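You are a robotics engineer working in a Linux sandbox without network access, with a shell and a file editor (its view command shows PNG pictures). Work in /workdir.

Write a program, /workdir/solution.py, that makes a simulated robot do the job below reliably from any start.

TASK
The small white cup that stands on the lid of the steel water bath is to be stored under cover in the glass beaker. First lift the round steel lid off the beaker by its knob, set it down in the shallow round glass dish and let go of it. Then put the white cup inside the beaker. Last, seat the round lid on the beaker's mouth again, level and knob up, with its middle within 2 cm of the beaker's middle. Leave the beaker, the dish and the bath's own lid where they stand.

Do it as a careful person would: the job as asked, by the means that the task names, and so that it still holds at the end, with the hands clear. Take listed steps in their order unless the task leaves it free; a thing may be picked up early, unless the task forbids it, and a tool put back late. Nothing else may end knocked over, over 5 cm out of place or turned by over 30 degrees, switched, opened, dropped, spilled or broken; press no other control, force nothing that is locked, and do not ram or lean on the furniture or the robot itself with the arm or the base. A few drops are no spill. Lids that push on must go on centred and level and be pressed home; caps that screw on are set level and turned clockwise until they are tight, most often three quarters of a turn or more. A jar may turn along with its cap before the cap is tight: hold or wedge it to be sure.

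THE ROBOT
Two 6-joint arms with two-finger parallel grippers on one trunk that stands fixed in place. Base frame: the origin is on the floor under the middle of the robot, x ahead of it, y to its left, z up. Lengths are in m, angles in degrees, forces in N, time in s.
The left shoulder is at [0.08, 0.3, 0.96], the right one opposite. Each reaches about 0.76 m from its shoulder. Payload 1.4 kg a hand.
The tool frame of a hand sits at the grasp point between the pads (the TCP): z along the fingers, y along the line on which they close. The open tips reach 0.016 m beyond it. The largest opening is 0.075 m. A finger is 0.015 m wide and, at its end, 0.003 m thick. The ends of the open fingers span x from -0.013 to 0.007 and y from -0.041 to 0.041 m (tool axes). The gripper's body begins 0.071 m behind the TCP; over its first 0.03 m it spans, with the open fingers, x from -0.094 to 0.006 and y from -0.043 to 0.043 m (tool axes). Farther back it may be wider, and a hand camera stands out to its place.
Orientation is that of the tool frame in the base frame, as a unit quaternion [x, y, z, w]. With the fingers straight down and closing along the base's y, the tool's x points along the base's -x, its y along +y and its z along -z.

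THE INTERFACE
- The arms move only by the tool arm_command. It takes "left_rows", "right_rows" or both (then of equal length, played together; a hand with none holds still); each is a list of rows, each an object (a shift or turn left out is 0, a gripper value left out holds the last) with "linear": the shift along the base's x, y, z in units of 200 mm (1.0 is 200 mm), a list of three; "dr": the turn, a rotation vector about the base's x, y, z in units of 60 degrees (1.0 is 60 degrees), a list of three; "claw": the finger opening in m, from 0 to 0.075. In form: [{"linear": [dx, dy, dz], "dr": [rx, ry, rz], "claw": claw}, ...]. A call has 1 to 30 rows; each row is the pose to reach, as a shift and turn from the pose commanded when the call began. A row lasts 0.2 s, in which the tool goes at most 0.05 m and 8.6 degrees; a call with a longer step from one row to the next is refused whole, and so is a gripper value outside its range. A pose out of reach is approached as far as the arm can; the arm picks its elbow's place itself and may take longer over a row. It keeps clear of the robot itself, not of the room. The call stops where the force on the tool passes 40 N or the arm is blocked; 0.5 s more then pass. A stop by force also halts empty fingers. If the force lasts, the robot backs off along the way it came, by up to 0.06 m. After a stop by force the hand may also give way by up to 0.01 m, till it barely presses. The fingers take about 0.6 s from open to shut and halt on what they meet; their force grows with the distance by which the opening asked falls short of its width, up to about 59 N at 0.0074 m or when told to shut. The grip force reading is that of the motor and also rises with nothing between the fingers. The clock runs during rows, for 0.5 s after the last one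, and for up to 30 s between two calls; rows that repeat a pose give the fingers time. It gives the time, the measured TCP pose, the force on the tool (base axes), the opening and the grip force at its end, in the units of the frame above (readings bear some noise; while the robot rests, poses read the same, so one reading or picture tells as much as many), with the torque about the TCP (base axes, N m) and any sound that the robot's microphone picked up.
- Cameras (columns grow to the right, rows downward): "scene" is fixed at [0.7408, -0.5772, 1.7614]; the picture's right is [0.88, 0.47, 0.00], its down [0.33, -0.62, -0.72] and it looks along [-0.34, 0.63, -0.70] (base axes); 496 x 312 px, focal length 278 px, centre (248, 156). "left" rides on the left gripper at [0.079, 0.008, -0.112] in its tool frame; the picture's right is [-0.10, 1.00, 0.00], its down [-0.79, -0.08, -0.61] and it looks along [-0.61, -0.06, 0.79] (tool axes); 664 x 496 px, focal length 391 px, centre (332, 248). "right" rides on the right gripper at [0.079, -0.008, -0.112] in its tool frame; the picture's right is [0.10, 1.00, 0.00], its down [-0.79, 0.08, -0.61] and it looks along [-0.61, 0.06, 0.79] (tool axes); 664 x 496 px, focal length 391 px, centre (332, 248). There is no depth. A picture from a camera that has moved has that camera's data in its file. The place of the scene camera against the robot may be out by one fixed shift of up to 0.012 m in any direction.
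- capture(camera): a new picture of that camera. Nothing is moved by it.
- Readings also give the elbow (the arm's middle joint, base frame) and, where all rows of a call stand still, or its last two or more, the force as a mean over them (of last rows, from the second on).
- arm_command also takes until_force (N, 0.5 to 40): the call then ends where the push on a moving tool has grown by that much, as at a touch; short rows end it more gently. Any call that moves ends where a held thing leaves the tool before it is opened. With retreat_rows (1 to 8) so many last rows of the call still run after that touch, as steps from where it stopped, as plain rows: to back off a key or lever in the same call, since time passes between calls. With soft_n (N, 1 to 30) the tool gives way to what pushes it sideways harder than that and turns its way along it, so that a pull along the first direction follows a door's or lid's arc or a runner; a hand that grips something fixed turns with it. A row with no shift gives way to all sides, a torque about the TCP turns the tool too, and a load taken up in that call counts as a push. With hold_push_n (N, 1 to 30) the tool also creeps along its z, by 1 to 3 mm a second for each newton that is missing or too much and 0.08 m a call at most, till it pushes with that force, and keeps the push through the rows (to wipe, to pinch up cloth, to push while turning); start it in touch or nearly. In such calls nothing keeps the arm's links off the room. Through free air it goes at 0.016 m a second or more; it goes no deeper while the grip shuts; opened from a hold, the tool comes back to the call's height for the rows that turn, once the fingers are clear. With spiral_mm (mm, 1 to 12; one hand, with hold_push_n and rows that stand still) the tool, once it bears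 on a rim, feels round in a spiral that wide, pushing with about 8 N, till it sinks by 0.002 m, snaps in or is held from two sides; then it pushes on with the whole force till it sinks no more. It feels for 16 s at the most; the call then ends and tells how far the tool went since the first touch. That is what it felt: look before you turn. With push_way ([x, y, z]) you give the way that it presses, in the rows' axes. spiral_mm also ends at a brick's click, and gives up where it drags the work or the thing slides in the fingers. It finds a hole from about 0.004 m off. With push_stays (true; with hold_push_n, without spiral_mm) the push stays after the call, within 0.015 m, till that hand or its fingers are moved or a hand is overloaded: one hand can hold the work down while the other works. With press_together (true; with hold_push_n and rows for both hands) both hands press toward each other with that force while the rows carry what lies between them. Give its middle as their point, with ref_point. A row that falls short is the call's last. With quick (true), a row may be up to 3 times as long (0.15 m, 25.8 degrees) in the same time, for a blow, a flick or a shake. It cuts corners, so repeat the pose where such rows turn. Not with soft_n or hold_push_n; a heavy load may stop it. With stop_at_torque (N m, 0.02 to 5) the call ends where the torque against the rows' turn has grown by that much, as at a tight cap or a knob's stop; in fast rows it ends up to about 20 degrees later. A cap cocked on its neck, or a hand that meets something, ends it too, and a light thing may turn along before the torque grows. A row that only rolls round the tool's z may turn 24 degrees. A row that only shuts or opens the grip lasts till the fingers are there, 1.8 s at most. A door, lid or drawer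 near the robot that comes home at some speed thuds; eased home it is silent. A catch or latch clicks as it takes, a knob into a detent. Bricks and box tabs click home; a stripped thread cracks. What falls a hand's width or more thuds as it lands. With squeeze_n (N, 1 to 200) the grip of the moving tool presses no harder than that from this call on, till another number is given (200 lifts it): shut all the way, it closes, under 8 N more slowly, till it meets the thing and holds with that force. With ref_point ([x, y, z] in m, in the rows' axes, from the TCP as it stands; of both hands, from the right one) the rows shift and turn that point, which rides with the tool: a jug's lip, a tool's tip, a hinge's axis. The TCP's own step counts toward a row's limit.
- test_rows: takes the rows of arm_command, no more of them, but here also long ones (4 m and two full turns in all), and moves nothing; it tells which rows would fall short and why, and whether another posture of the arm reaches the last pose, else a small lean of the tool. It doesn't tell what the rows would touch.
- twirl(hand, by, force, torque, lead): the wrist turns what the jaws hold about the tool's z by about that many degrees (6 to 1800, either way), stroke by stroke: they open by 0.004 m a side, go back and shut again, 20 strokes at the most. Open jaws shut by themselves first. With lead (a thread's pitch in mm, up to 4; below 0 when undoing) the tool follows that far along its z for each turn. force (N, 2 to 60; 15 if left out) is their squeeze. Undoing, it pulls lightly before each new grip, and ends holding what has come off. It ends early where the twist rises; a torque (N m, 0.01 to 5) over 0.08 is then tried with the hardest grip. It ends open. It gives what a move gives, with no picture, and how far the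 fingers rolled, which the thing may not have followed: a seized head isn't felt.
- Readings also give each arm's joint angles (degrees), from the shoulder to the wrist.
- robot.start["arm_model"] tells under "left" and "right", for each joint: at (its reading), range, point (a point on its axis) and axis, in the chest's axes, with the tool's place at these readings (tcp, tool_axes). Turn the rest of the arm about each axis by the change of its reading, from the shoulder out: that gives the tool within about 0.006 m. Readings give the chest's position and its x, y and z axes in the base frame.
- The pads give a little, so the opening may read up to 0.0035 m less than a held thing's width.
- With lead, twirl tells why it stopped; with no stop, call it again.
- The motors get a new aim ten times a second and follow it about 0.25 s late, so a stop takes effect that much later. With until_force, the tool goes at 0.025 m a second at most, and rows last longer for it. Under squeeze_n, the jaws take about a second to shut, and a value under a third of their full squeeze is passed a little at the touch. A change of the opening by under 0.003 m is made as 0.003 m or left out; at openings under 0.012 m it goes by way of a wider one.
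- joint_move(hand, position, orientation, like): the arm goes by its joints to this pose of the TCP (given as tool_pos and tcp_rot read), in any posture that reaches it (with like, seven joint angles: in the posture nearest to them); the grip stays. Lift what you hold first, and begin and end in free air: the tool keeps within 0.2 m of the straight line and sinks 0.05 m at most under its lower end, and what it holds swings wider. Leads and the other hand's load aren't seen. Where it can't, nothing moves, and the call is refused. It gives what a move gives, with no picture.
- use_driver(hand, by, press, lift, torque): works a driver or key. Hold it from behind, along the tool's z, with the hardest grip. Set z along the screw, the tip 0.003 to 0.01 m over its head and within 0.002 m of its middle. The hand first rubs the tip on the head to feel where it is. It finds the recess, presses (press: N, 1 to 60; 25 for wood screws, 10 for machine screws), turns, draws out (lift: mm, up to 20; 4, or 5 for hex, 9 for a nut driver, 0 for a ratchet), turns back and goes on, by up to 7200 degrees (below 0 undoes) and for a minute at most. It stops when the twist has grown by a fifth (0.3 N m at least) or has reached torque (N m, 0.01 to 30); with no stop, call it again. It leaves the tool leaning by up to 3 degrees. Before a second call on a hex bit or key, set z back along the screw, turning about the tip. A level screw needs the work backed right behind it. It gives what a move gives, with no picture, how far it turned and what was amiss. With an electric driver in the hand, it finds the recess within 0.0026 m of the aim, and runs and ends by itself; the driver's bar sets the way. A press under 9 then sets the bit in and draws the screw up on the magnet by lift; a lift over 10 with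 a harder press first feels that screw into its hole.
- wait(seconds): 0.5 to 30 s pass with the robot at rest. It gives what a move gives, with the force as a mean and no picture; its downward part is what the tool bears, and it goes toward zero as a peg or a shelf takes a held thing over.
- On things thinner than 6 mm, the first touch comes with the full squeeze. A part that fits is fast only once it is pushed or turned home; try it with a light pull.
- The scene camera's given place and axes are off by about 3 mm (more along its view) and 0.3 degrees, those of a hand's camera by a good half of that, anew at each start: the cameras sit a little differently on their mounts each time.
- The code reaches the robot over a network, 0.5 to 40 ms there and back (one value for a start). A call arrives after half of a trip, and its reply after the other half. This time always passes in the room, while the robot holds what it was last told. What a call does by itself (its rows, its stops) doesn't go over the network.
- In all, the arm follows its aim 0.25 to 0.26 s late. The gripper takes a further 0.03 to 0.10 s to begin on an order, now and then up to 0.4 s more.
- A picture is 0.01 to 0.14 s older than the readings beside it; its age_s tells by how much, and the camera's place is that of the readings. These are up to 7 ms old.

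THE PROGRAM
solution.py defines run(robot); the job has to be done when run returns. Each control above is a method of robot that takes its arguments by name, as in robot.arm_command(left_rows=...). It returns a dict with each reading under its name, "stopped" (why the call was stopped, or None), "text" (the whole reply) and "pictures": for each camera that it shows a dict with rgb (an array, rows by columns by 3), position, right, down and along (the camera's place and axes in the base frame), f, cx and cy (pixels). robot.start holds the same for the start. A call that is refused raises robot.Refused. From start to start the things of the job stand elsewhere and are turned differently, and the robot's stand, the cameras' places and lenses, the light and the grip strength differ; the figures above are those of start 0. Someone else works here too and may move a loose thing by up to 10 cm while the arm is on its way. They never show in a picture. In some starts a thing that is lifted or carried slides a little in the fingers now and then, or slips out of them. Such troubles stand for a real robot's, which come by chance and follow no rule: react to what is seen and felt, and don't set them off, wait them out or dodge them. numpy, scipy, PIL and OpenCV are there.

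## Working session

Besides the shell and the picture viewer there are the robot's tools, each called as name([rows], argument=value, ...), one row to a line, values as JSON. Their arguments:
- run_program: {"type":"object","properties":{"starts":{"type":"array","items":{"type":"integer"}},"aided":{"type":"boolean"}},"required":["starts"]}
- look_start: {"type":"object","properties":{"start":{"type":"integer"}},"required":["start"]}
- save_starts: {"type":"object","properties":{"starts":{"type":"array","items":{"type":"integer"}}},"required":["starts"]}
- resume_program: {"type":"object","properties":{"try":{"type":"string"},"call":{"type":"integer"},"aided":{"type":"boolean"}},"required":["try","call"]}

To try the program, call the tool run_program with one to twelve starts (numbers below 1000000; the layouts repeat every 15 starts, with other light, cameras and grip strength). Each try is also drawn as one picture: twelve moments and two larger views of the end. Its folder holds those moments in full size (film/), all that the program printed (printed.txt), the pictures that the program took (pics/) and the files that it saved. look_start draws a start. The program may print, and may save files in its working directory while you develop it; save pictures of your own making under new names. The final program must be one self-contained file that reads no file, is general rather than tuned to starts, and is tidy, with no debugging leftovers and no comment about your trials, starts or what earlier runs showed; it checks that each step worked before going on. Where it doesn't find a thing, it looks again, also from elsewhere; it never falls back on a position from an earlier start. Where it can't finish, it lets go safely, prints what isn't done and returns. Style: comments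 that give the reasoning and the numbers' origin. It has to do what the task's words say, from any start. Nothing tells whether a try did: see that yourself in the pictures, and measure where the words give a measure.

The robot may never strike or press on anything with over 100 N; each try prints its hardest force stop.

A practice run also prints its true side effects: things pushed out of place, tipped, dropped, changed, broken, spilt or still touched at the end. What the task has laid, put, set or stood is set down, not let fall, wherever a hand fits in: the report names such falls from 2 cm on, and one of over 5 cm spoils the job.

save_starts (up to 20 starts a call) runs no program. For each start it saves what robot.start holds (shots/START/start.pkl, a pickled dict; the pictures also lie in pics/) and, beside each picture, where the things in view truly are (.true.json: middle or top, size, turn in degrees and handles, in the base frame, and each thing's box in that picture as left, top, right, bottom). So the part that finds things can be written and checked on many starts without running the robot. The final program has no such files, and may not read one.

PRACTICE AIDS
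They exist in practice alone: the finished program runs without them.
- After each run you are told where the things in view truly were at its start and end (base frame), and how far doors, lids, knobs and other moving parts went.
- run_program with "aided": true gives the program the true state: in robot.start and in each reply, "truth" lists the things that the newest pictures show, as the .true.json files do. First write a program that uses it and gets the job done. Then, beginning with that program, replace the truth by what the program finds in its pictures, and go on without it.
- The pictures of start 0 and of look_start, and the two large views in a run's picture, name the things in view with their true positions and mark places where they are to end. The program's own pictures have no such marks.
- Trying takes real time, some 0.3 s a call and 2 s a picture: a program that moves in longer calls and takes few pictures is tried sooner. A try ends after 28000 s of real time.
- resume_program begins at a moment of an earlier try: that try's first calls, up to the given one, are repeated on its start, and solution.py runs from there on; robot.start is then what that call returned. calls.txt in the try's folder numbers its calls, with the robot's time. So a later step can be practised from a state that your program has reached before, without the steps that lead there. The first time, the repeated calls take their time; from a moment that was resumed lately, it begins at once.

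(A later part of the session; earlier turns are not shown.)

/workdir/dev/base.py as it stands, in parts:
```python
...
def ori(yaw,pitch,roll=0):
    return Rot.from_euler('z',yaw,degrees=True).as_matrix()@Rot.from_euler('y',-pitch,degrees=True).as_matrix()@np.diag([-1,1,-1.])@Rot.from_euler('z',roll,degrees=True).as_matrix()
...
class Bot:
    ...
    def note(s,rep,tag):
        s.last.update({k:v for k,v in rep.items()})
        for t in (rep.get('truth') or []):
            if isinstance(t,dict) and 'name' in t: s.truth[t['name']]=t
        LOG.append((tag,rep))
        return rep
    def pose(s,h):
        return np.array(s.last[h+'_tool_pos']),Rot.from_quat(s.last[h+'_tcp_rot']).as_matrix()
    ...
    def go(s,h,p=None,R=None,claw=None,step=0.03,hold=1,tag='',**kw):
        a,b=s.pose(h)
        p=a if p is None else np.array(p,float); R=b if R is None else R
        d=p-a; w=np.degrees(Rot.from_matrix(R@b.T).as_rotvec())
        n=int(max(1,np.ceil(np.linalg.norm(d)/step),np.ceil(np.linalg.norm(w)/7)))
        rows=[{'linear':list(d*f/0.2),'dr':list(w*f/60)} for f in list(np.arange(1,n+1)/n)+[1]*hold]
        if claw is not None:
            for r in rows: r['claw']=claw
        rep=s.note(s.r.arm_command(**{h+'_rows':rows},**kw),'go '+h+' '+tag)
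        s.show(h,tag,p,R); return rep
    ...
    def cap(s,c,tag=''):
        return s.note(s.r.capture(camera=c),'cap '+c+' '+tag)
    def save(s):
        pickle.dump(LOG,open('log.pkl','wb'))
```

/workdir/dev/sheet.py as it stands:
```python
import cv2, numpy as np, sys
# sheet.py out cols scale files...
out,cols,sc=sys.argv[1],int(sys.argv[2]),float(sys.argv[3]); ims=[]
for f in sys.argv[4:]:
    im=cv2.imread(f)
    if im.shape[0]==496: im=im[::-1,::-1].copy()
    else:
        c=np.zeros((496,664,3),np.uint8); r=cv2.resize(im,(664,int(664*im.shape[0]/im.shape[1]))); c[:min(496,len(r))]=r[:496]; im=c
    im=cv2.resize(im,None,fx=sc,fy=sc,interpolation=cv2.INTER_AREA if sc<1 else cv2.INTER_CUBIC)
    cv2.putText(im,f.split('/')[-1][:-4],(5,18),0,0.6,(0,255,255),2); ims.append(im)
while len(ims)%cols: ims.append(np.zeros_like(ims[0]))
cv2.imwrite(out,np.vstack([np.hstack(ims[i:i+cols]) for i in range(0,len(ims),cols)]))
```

run_program(starts=[0], aided=true)

```text
start 0: the program ran to its end; ended at 63 s after 72 calls; force stops 0; side effects: weigh cup is still touched; picture: runs/004_start0/film.png
truly, at the start (base frame, m): plug middle [0.593, -0.172, 1.008], turned -115.0 degrees; petri dish middle [0.447, -0.264, 0.907], turned 127.0 degrees; small white cup middle [0.619, 0.335, 1.198], turned -90.0 degrees; lab beaker middle [0.594, -0.17, 0.947], turned -115.0 degrees; air pump middle [0.483, 0.504, 0.949], turned -15.0 degrees; outer rig lead middle [0.384, 0.697, 0.781]
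truly, at the end (base frame, m): plug middle [0.45, -0.273, 0.917], turned -124.0 degrees; petri dish middle [0.448, -0.273, 0.907], turned 126.0 degrees; small white cup middle [0.522, 0.346, 1.228], turned -89.0 degrees; lab beaker middle [0.585, -0.17, 0.947], turned -116.0 degrees; rotameter valve middle [0.61, 0.403, 1.288], turned to 3.1 degrees (shut 0.0, open 270.0); steel bath lid middle [0.615, 0.16, 1.207], turned -90.0 degrees; centre boss thumb screw middle [0.702, 0.488, 1.226], turned to -0.0 degrees (shut 0.0, open 180.0); lower boss thumb screw middle [0.702, 0.488, 1.114], turned to -0.0 degrees (shut 0.0, open 180.0); lower boss wing screw middle [0.723, 0.485, 1.151], turned to 0.0 degrees (shut 0.0, open 180.0); upper boss thumb screw middle [0.702, 0.488, 1.369], turned to -0.0 degrees (shut 0.0, open 180.0); centre boss wing screw middle [0.744, 0.503, 1.263], turned to 0.0 degrees (shut 0.0, open 180.0); beige supply hose middle [0.75, 0.487, 1.125]; upper boss wing screw middle [0.723, 0.485, 1.401], turned to 0.0 degrees (shut 0.0, open 180.0); air pump middle [0.483, 0.504, 0.949], turned -15.0 degrees; warming bath switch middle [0.802, 0.154, 1.231], turned to 10.0 degrees (shut -10.0, open 10.0); warming bath return hose middle [0.723, 0.03, 1.283]
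truly, parts that move: rotameter valve turns from 0 (shut) to 270 (open) degrees: 0 at the start, 0 to 3.1 on the way, 3.1 at the end; centre boss thumb screw turns from 0 (shut) to 180 (open) degrees: -0 at the start, -0 to -0 on the way, -0 at the end; upper boss thumb screw turns from 0 (shut) to 180 (open) degrees: -0 at the start, -0 to -0 on the way, -0 at the end; upper boss wing screw turns from 0 (shut) to 180 (open) degrees: 0 at the start, 0 to 0 on the way, 0 at the end; lower boss wing screw turns from 0 (shut) to 180 (open) degrees: 0 at the start, 0 to 0 on the way, 0 at the end; centre boss wing screw turns from 0 (shut) to 180 (open) degrees: 0 at the start, 0 to 0 on the way, 0 at the end; warming bath switch turns from -10 (shut) to 10 (open) degrees: 10 at the start, 10 to 10 on the way, 10 at the end; warming bath temperature knob turns from 0 (shut) to 270 (open) degrees: 98 at the start, 98 to 98 on the way, 98 at the end
 lab beaker [0.586, -0.169, 0.947] tilt 0 [0.9, 0.995]
43.0 right in 0.055 p [ 0.5873 -0.1719  0.9581] err mm [ 0.8 -0.1  4. ] deg [-0.  -0.4 -0.1] F [-2.5, -1.5, 1.3] w 0.0036 g 0.1 q [13.7, 61.1, 0.0, 17.7, 75.9, 90.2, 0.0] stop None
   truth lab beaker [0.585, -0.169, 0.948] tilt 0 [0.9, 0.995]
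45.1 right out p [ 0.5834 -0.1738  1.0118] err mm [ -0.9  -1.4 -15.7] deg [-0.8  2.  -0.1] F [6.0, 1.8, 1.9] w 0.0036 g 0.0 q [13.6, 46.7, 0.0, 34.6, 65.9, 90.3, 0.0] stop None
47.8 right park p [ 0.3636 -0.2996  1.1079] err mm [3.6 0.4 7.9] deg [-0.1 -1.2 -0. ] F [2.9, 0.5, 2.6] w 0.0036 g 0.1 q [0.2, -6.2, 0.0, 83.2, 71.8, 90.3, 0.1] stop None
   truth small white cup [0.619, 0.335, 1.198] tilt 0 [1.187, 1.208]
49.9 left view p [0.3293 0.301  1.1511] err mm [-0.7  1.   1.1] deg [ 0.1  0.1 -0.1] F [-0.4, -1.0, -0.3] w 0.042 g 0.2 q [-0.2, -21.0, 0.0, 89.4, 66.7, 89.9, -0.4] stop None
52.0 left view p [0.4501 0.349  1.2818] err mm [ 0.1 -1.   1.8] deg [-0.  -0.4  0.2] F [-1.1, -1.6, -3.8] w 0.042 g 0.1 q [-14.7, 4.5, 0.0, 47.8, 62.9, 69.5, -9.4] stop None
53.6 left pre p [0.5635 0.3529 1.2514] err mm [0.7 1.8 0. ] deg [-0.  -0.4 -0.2] F [3.1, 0.8, 3.6] w 0.042 g 0.1 q [-11.9, 26.4, 0.0, 29.8, 57.0, 69.5, -8.5] stop None
54.9 left pre p [0.5852 0.3468 1.2381] err mm [-2.6 -0.3  1.7] deg [ 0.   0.  -0.1] F [-3.7, 0.1, -3.3] w 0.042 g 0.0 q [-10.3, 31.1, 0.0, 25.6, 56.7, 71.2, -7.9] stop None
56.7 left at p [0.6072 0.3433 1.2175] err mm [-5.6  0.2  6.1] deg [-0.1  0.2  0.1] F [-2.4, 0.6, 3.6] w 0.0419 g 0.1 q [-9.3, 31.9, 0.0, 30.6, 50.9, 72.3, -7.4] stop None
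57.6 left  p [0.6079 0.3434 1.2174] err mm [-4.9  0.3  6. ] deg [-0.1 -0.2  0.4] F [0.7, 1.0, 9.0] w 0.0419 g 0.0 q [-9.2, 31.1, 0.0, 32.5, 49.3, 72.6, -7.2] stop None
   truth small white cup [0.622, 0.337, 1.198] tilt 0 [1.187, 1.208]
59.3 left grip p [0.6197 0.3418 1.2092]  F [-4.5, -0.4, -0.2] w 0.0287 g 12.3 q [-8.9, 32.7, 0.0, 32.4, 47.4, 72.3, -7.2] stop None
   truth small white cup [0.626, 0.343, 1.198] tilt 1 [1.187, 1.209]
61.1 left lift p [0.5936 0.3445 1.2319] err mm [ 0.8 -1.6 -4.5] deg [-0.1  0.3  0.4] F [-4.4, -1.6, -4.9] w 0.0287 g 12.1 q [-9.7, 32.7, 0.0, 24.6, 56.3, 72.0, -7.4] stop None
   truth small white cup [0.6, 0.343, 1.22] tilt 1 [1.209, 1.231]
62.8 left lift p [0.5156 0.3472 1.24  ] err mm [ 2.8  1.1 -6.4] deg [-0.2  1.3  0.2] F [4.6, -0.5, 4.4] w 0.0287 g 11.9 q [-12.5, 10.0, 0.0, 55.2, 49.7, 69.4, -8.8] stop None
   truth small white cup [0.522, 0.346, 1.228] tilt 2 [1.217, 1.24]
```

```bash
cd /workdir; sed -e 's/ q \[.*\] stop/ stop/' runs/004_start0/printed.txt | head -62 | cut -c1-170; ls runs/004_start0/pics/*.png | xargs -n1 basename | tr '\n' ' '; P=runs/004_start0/pics; F=($(ls $P/*right.png | tail -n +2)); python3 dev/sheet.py dev/a.png 4 0.75 ${F[@]:0:12};  python3 dev/sheet.py dev/b.png 4 0.75 ${F[@]:12:12}
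```

```text
1.8 right up p [ 0.2855 -0.3     1.0162] err mm [-1.2 -0.2 -3.8] deg [-0.   0.8 -0. ] F [-0.1, 0.0, -1.9] w 0.075 g 0.0 stop None
3.5 left up p [0.2857 0.2996 1.0164] err mm [-1.1 -0.2 -3.6] deg [0.1 0.8 0. ] F [-0.6, 0.5, -1.5] w 0.075 g 0.0 stop None
   truth plug [0.593, -0.172, 1.008] tilt 0 [0.995, 1.022]
   truth petri dish [0.447, -0.264, 0.907] tilt 0 [0.9, 0.914]
   truth lab beaker [0.594, -0.17, 0.947] tilt 0 [0.9, 0.995]
5.4 right view p [ 0.3999 -0.2509  1.1187] err mm [-0.1 -0.9 -1.3] deg [ 0.2  0.5 -0.4] F [-0.3, 1.5, -3.1] w 0.05 g 0.0 stop None
7.5 right pre p [ 0.5659 -0.1739  1.0573] err mm [-0.6 -0.3  8.6] deg [ 0.2 -1.7  0.6] F [-7.3, -1.5, -3.9] w 0.05 g 0.0 stop None
9.3 right at p [ 0.5856 -0.1718  1.0189] err mm [-0.9  1.8  0.2] deg [-0.   0.3 -0.1] F [-8.8, -2.2, -4.1] w 0.05 g 0.1 stop None
10.2 right  p [ 0.5871 -0.1724  1.02  ] err mm [0.6 1.2 1.3] deg [-0.  -0.1 -0.3] F [0.2, 0.3, 1.9] w 0.05 g 0.0 stop None
12.7 right grip p [ 0.5897 -0.173   1.0191]  F [0.0, -0.3, 1.8] w 0.0199 g 21.4 stop None
   truth plug [0.593, -0.171, 1.009] tilt 0 [0.995, 1.022]
14.2 right lift p [ 0.5835 -0.1751  1.0411] err mm [-3.  -1.5 -2.6] deg [-0.2  0.4 -0.1] F [-7.6, -1.4, -4.9] w 0.0199 g 21.6 stop None
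   truth plug [0.587, -0.172, 1.03] tilt 1 [1.016, 1.045]
15.8 right back p [ 0.4993 -0.223   1.0408] err mm [ 2.8  0.6 -7.9] deg [-0.4  1.8 -0.3] F [4.7, 1.0, 2.1] w 0.0199 g 21.4 stop None
   truth plug [0.502, -0.221, 1.03] tilt 2 [1.014, 1.045]
17.2 right over dish p [ 0.4387 -0.2632  1.0272] err mm [-1.7  1.4  1.5] deg [ 0.3 -0.3  1. ] F [2.5, 0.6, 1.1] w 0.0199 g 21.5 stop None
   truth plug [0.442, -0.262, 1.017] tilt 0 [1.003, 1.031]
18.5 right over dish p [ 0.4402 -0.2652  0.9641] err mm [-0.2 -0.6  8.4] deg [-0.2 -1.1 -0.3] F [3.9, 0.6, 2.1] w 0.0199 g 21.2 stop None
   truth plug [0.444, -0.265, 0.954] tilt 1 [0.94, 0.968]
20.6 right down p [ 0.4439 -0.2637  0.9364] err mm [ 0.5 -0.1 -1.3] deg [0.1 0.2 0.1] F [1.0, 0.7, 1.8] w 0.0199 g 21.4 stop None
   truth plug [0.447, -0.264, 0.926] tilt 1 [0.912, 0.94]
21.8 right down p [ 0.4429 -0.2637  0.9319] err mm [-0.5 -0.1  0.2] deg [0.1 0.3 0.1] F [0.2, 0.1, 1.0] w 0.0199 g 21.4 stop None
   truth plug [0.446, -0.264, 0.922] tilt 1 [0.908, 0.936]
22.9 right down p [ 0.4448 -0.2642  0.9278] err mm [ 1.4 -0.6  0.1] deg [-0.  -0.5 -0.2] F [1.1, -0.4, 1.3] w 0.0199 g 21.5 stop None
   truth plug [0.448, -0.264, 0.918] tilt 0 [0.904, 0.931]
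24.1 right down p [ 0.4454 -0.2639  0.9273] err mm [ 2.  -0.3  3.6] deg [-0.  -0.7 -0.2] F [-1.5, -0.4, 2.3] w 0.0199 g 21.1 stop None
   truth plug [0.449, -0.264, 0.918] tilt 0 [0.904, 0.931]
25.4 right down p [ 0.4482 -0.2638  0.927 ] err mm [ 4.8 -0.2  7.3] deg [ 0.1 -1.5 -0.2] F [-0.4, -0.7, 4.5] w 0.0199 g 21.5 stop None
   truth plug [0.452, -0.264, 0.917] tilt 0 [0.904, 0.931]
26.4 right grip p [ 0.4489 -0.2626  0.927 ]  F [-0.1, -0.6, 4.3] w 0.0449 g 0.0 stop None
   truth plug [0.453, -0.273, 0.917] tilt 0 [0.904, 0.931]
27.7 right off p [ 0.4319 -0.2649  0.9452] err mm [ -8.5  -0.3 -20.5] deg [-0.2  3.   0. ] F [-0.8, -0.4, -2.5] w 0.0449 g 0.1 stop None
   truth plug [0.45, -0.273, 0.917] tilt 0 [0.904, 0.931]
29.4 right off p [ 0.4211 -0.2651  1.0733] err mm [ 0.7 -0.5  7.6] deg [ 0.3 -0.7  0.3] F [-4.0, -0.1, -3.2] w 0.0449 g 0.1 stop None
   truth plug [0.45, -0.273, 0.917] tilt 0 [0.904, 0.931]
31.1 right view p [ 0.4993 -0.1914  1.072 ] err mm [-0.7 -1.4  2. ] deg [-0.2 -0.  -0.6] F [-10.0, -2.3, -7.3] w 0.0129 g 0.0 stop None
   truth lab beaker [0.594, -0.17, 0.947] tilt 0 [0.9, 0.995]
32.6 right over beaker p [ 0.5839 -0.1709  1.0287] err mm [-0.4  1.5  1.2] deg [-0.2 -0.2  0.1] F [-7.1, -1.9, -3.3] w 0.0036 g 0.1 stop None
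34.9 right in 0.01 p [ 0.5862 -0.1714  1.001 ] err mm [1.  0.8 2.8] deg [ 0.4 -0.6  0.2] F [-5.2, 0.0, -1.4] w 0.0036 g 0.0 stop None
   truth lab beaker [0.594, -0.17, 0.947] tilt 0 [0.9, 0.995]
36.7 right in 0.025 p [ 0.5865 -0.1719  0.9814] err mm [ 0.7  0.1 -2.3] deg [0.1 0.3 0.1] F [-1.9, 0.3, -0.7] w 0.0036 g 0.1 stop None
   truth lab beaker [0.594, -0.17, 0.947] tilt 0 [0.9, 0.995]
38.0 right in 0.035 p [ 0.5858 -0.1717  0.9714] err mm [-0.3  0.2 -2.4] deg [-0.   0.4  0. ] F [-1.1, -0.5, -0.5] w 0.0036 g 0.0 stop None
   truth lab beaker [0.592, -0.169, 0.947] tilt 0 [0.9, 0.995]
39.2 right in 0.04 p [ 0.5859 -0.1717  0.9701] err mm [-0.4  0.2  1.2] deg [ 0.2 -0.3  0. ] F [-2.8, -0.8, 0.2] w 0.0036 g 0.1 stop None
   truth lab beaker [0.592, -0.169, 0.947] tilt 0 [0.9, 0.995]
40.5 right in 0.045 p [ 0.5871 -0.1715  0.9624] err mm [ 0.6  0.3 -1.7] deg [ 0.4 -0.8  0. ] F [3.2, 0.9, 1.1] w 0.0036 g 0.1 stop None
   truth lab beaker [0.588, -0.168, 0.948] tilt 1 [0.9, 0.996]
41.6 right in 0.05 p [ 0.5837 -0.1727  0.9625] err mm [-2.8 -0.9  3.4] deg [ 0.  -0.1 -0. ] F [-3.2, -0.7, 1.1] w 0.0036 g 0.0 stop None
   truth lab beaker [0.586, -0.169, 0.947] tilt 0 [0.9, 0.995]
43.0 right in 0.055 p [ 0.5873 -0.1719  0.9581] err mm [ 0.8 -0.1  4. ] deg [-0.  -0.4 -0.1] F [-2.5, -1.5, 1.3] w 0.0036 g 0.1 stop None
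   truth lab beaker [0.585, -0.169, 0.948] tilt 0 [0.9, 0.995]
45.1 right out p [ 0.5834 -0.1738  1.0118] err mm [ -0.9  -1.4 -15.7] deg [-0.8  2.  -0.1] F [6.0, 1.8, 1.9] w 0.0036 g 0.0 stop None
47.8 right park p [ 0.3636 -0.2996  1.1079] err mm [3.6 0.4 7.9] deg [-0.1 -1.2 -0. ] F [2.9, 0.5, 2.6] w 0.0036 g 0.1 stop None
   truth small white cup [0.619, 0.335, 1.198] tilt 0 [1.187, 1.208]
49.9 left view p [0.3293 0.301  1.1511] err mm [-0.7  1.   1.1] deg [ 0.1  0.1 -0.1] F [-0.4, -1.0, -0.3] w 0.042 g 0.2 stop None
52.0 left view p [0.4501 0.349  1.2818] err mm [ 0.1 -1.   1.8] deg [-0.  -0.4  0.2] F [-1.1, -1.6, -3.8] w 0.042 g 0.1 stop None
53.6 left pre p [0.5635 0.3529 1.2514] err mm [0.7 1.8 0. ] deg [-0.  -0.4 -0.2] F [3.1, 0.8, 3.6] w 0.042 g 0.1 stop None
54.9 left pre p [0.5852 0.3468 1.2381] err mm [-2.6 -0.3  1.7] deg [ 0.   0.  -0.1] F [-3.7, 0.1, -3.3] w 0.042 g 0.0 stop None
56.7 left at p [0.6072 0.3433 1.2175] err mm [-5.6  0.2  6.1] deg [-0.1  0.2  0.1] F [-2.4, 0.6, 3.6] w 0.0419 g 0.1 stop None
57.6 left  p [0.6079 0.3434 1.2174] err mm [-4.9  0.3  6. ] deg [-0.1 -0.2  0.4] F [0.7, 1.0, 9.0] w 0.0419 g 0.0 stop None
   truth small white cup [0.622, 0.337, 1.198] tilt 0 [1.187, 1.208]
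000_left.png 000_right.png 000_scene.png 005_right.png 007_right.png 010_right.png 013_right.png 015_right.png 017_right.png 019_right.png 022_right.png 024_right.png 026_right.png 028_right.png 031_right.png 033_right.png 035_right.png 037_right.png 040_right.png 042_right.png 044_right.png 047_right.png 049_right.png 051_right.png 053_right.png 056_right.png 058_right.png 060_right.png 066_left.png 069_left.png 071_left.png 074_left.png 075_scene.png 077_left.png 079_left.png 082_left.png 
```

View /workdir/dev/a.png

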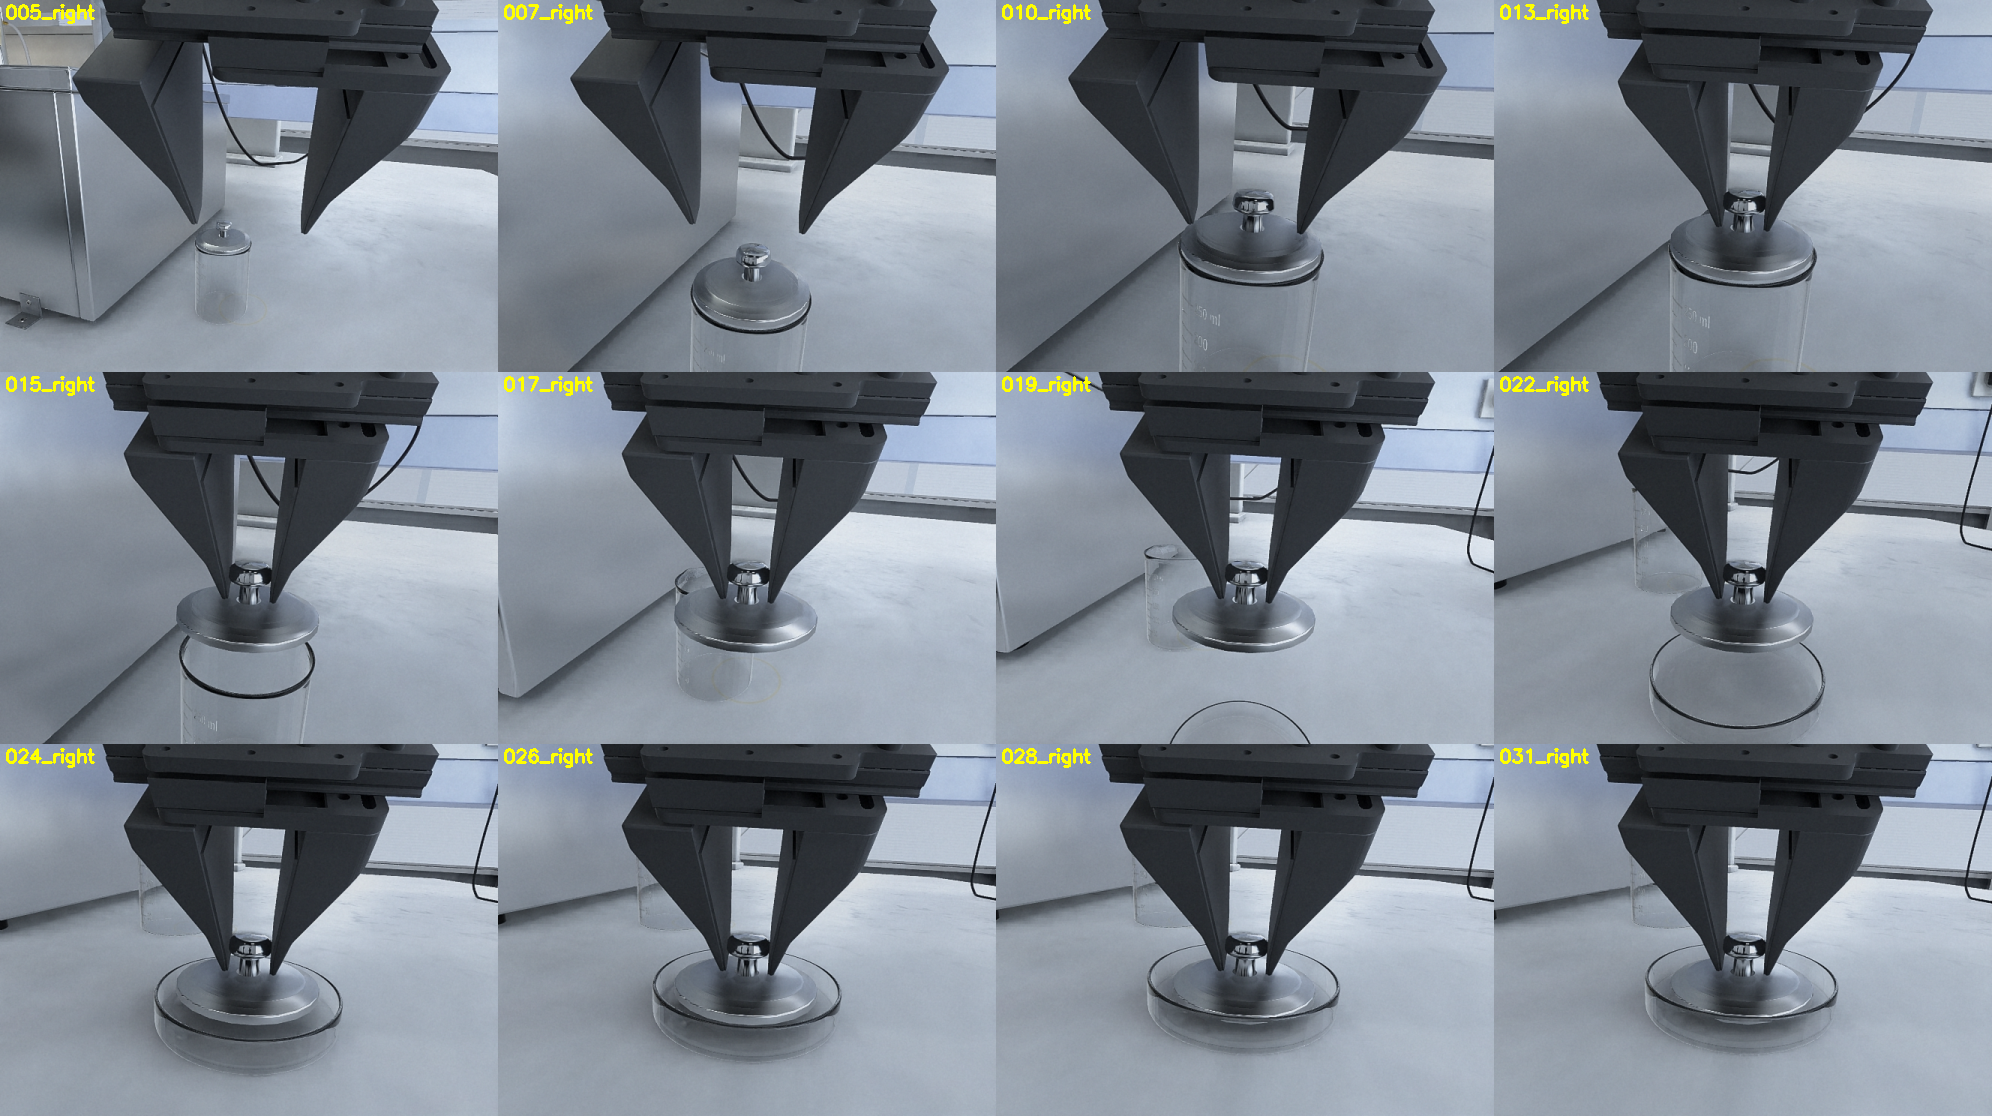

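View /workdir/dev/b.png

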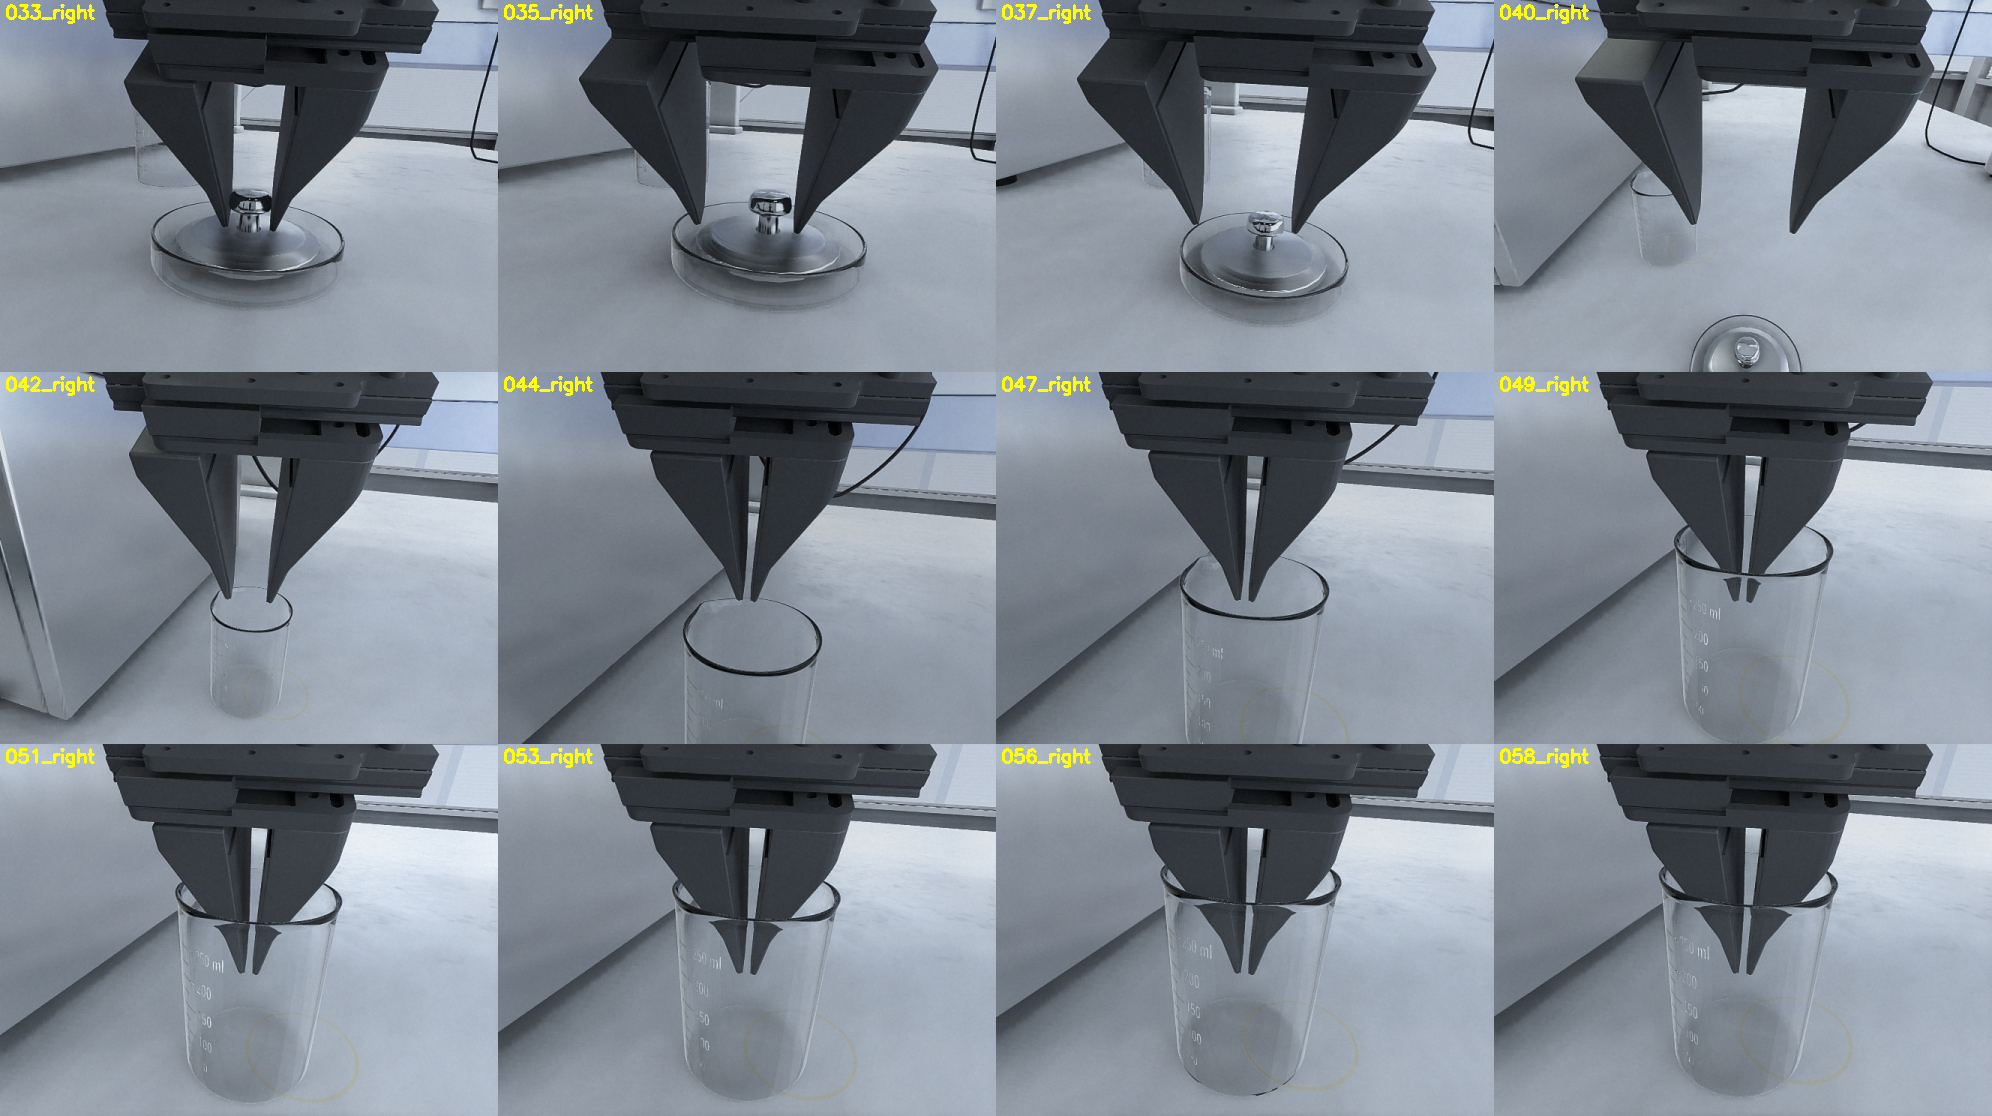

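```bash
cd /workdir; P=runs/004_start0/pics; python3 dev/sheet.py dev/a.png 4 0.75 $P/066_left.png $P/069_left.png $P/071_left.png $P/074_left.png $P/075_scene.png $P/077_left.png $P/079_left.png $P/082_left.png; ls runs/004_start0/film
```

```text
00_0s.png
01_5s.png
02_13s.png
03_18s.png
04_24s.png
05_29s.png
06_40s.png
07_48s.png
08_54s.png
09_58s.png
10_63s.png
11_63s.png
```

View /workdir/dev/a.png

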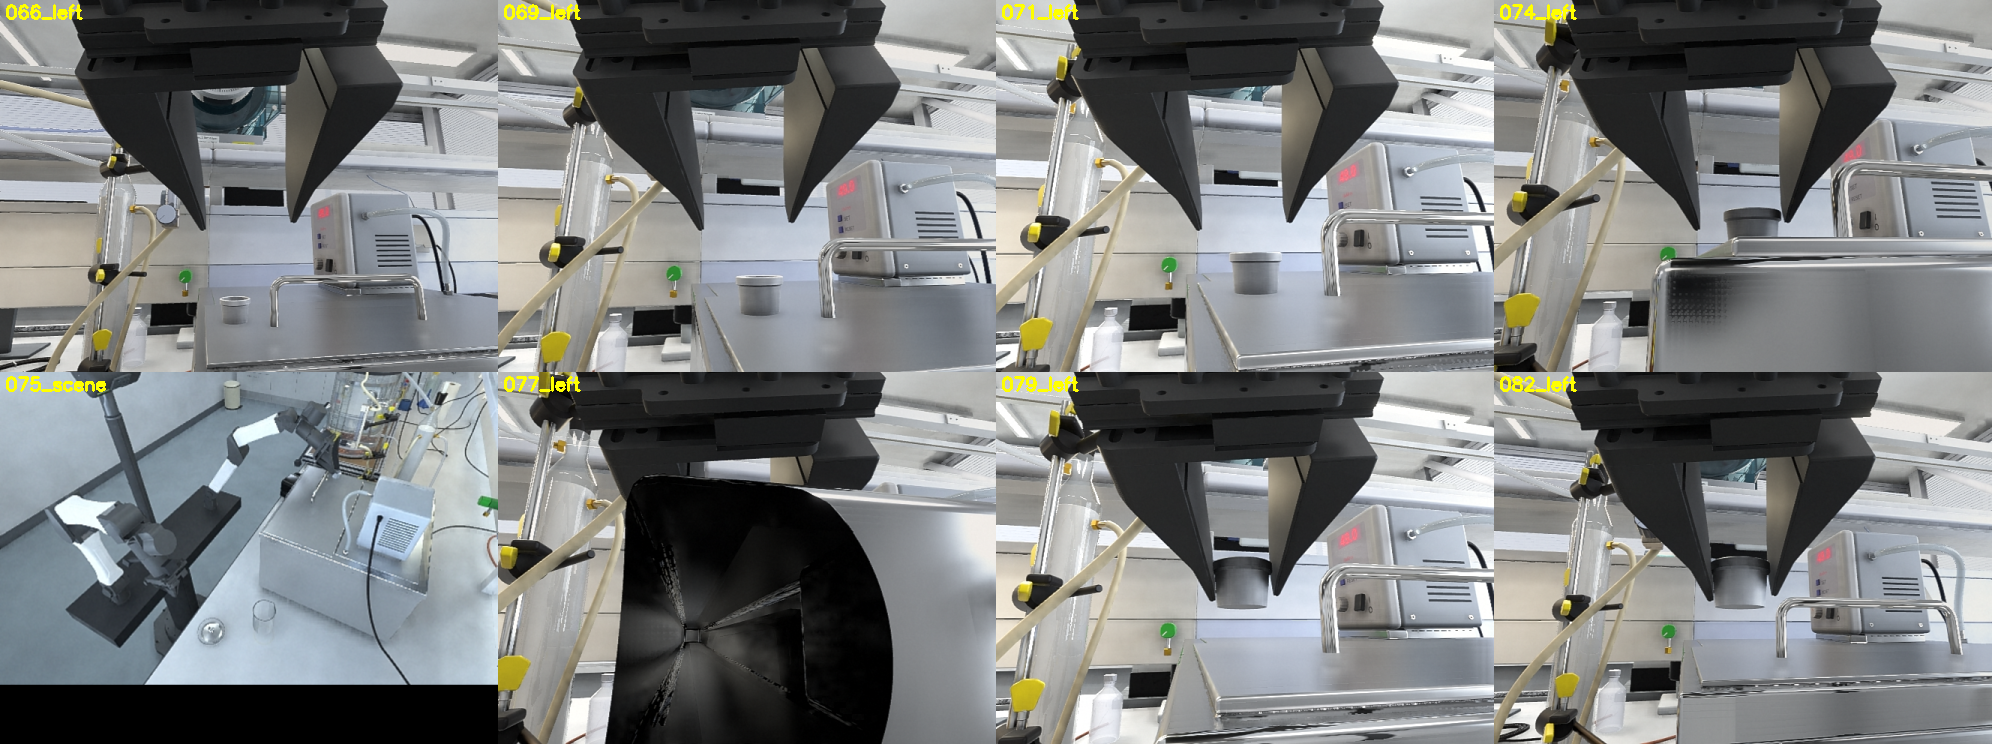

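```bash
cd /workdir; cat > dev/e3.py <<'E'
def az(h,p): return np.degrees(np.arctan2(p[1]-(0.3 if h=='left' else -0.3),p[0]-0.06))
def run(robot):
    b=Bot(robot); up=np.array([0,0,1.])
    def T(n):
        t=b.truth[n]; return np.array(t['centre'])
    try:
        for h in ('right','left'):
            p,R=b.pose(h); rep=b.go(h,[p[0]-0.02,p[1],1.025],tag='up')
        b.go('left',[0.27,0.3,1.15],ori(0,45),tag='view')
        b.go('left',[0.33,0.30,1.32],ori(0,64),tag='view'); b.cap('left')
        C=T('small white cup')
        for d,y,z,yaw,pit in ((0.2,0,0.10,0,62),(0.14,0,0.07,0,62),(0.10,0,0.06,0,70),(0.06,-0.005,0.06,0,70),(0.07,0,0.055,-10,66),(0.1,-0.1,0.08,10,66),(0.2,-0.05,0.10,20,60)):
            b.go('left',C+[-d,y,z],ori(yaw,pit),claw=0.04,tag='cup'); b.cap('left')
        b.go('left',[0.3,0.3,1.2],ori(0,55),tag='back')
        b.go('left',[0.32,0.1,1.08],ori(-40,45),tag='back'); b.cap('left')
        b.go('left',[0.33,0.05,1.0],ori(-20,66),tag='low'); b.cap('left')
        b.go('left',[0.3,0.3,1.1],ori(0,45),tag='back')
        for yaw in (-25,0,30):
            a=np.radians(yaw); b.go('right',[0.06+0.27*np.cos(a),-0.3+0.27*np.sin(a),1.12],ori(yaw,27),tag='survey',claw=0.075); b.cap('right')
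        K=T('plug')+[0,0,0.009]; D=T('petri dish')
        for d,z,dy,pit in ((0.12,0.07,0,30),(0.06,0.05,0,35),(0.03,0.04,0,42),(0.02,0.03,15,45),(0.04,0.05,-15,40)):
            a=np.radians(az('right',K)); b.go('right',K+[-d*np.cos(a),-d*np.sin(a),z],ori(az('right',K)+dy,pit),claw=0.05,tag='lid'); b.cap('right')
        a=np.radians(az('right',D))
        b.go('right',D+[-0.08*np.cos(a),-0.08*np.sin(a),0.16],ori(az('right',D),25),tag='dish'); b.cap('right')
        b.go('right',D+[-0.02*np.cos(a),-0.02*np.sin(a),0.08],ori(az('right',D),30),tag='dish'); b.cap('right')
    finally: b.save()
E
python3 - <<'E'
s=open('/workdir/dev/base.py').read()
s=s.replace("rep=s.note(s.r.arm_command(**{h+'_rows':rows},**kw),'go '+h+' '+tag)","rep=s.r.arm_command(**{h+'_rows':rows},**kw); rep['cmd']=(h,rows); s.note(rep,'go '+h+' '+tag)")
open('/workdir/dev/base.py','w').write(s)
E
cat dev/base.py dev/e3.py > solution.py
```

```text
(no output)
```

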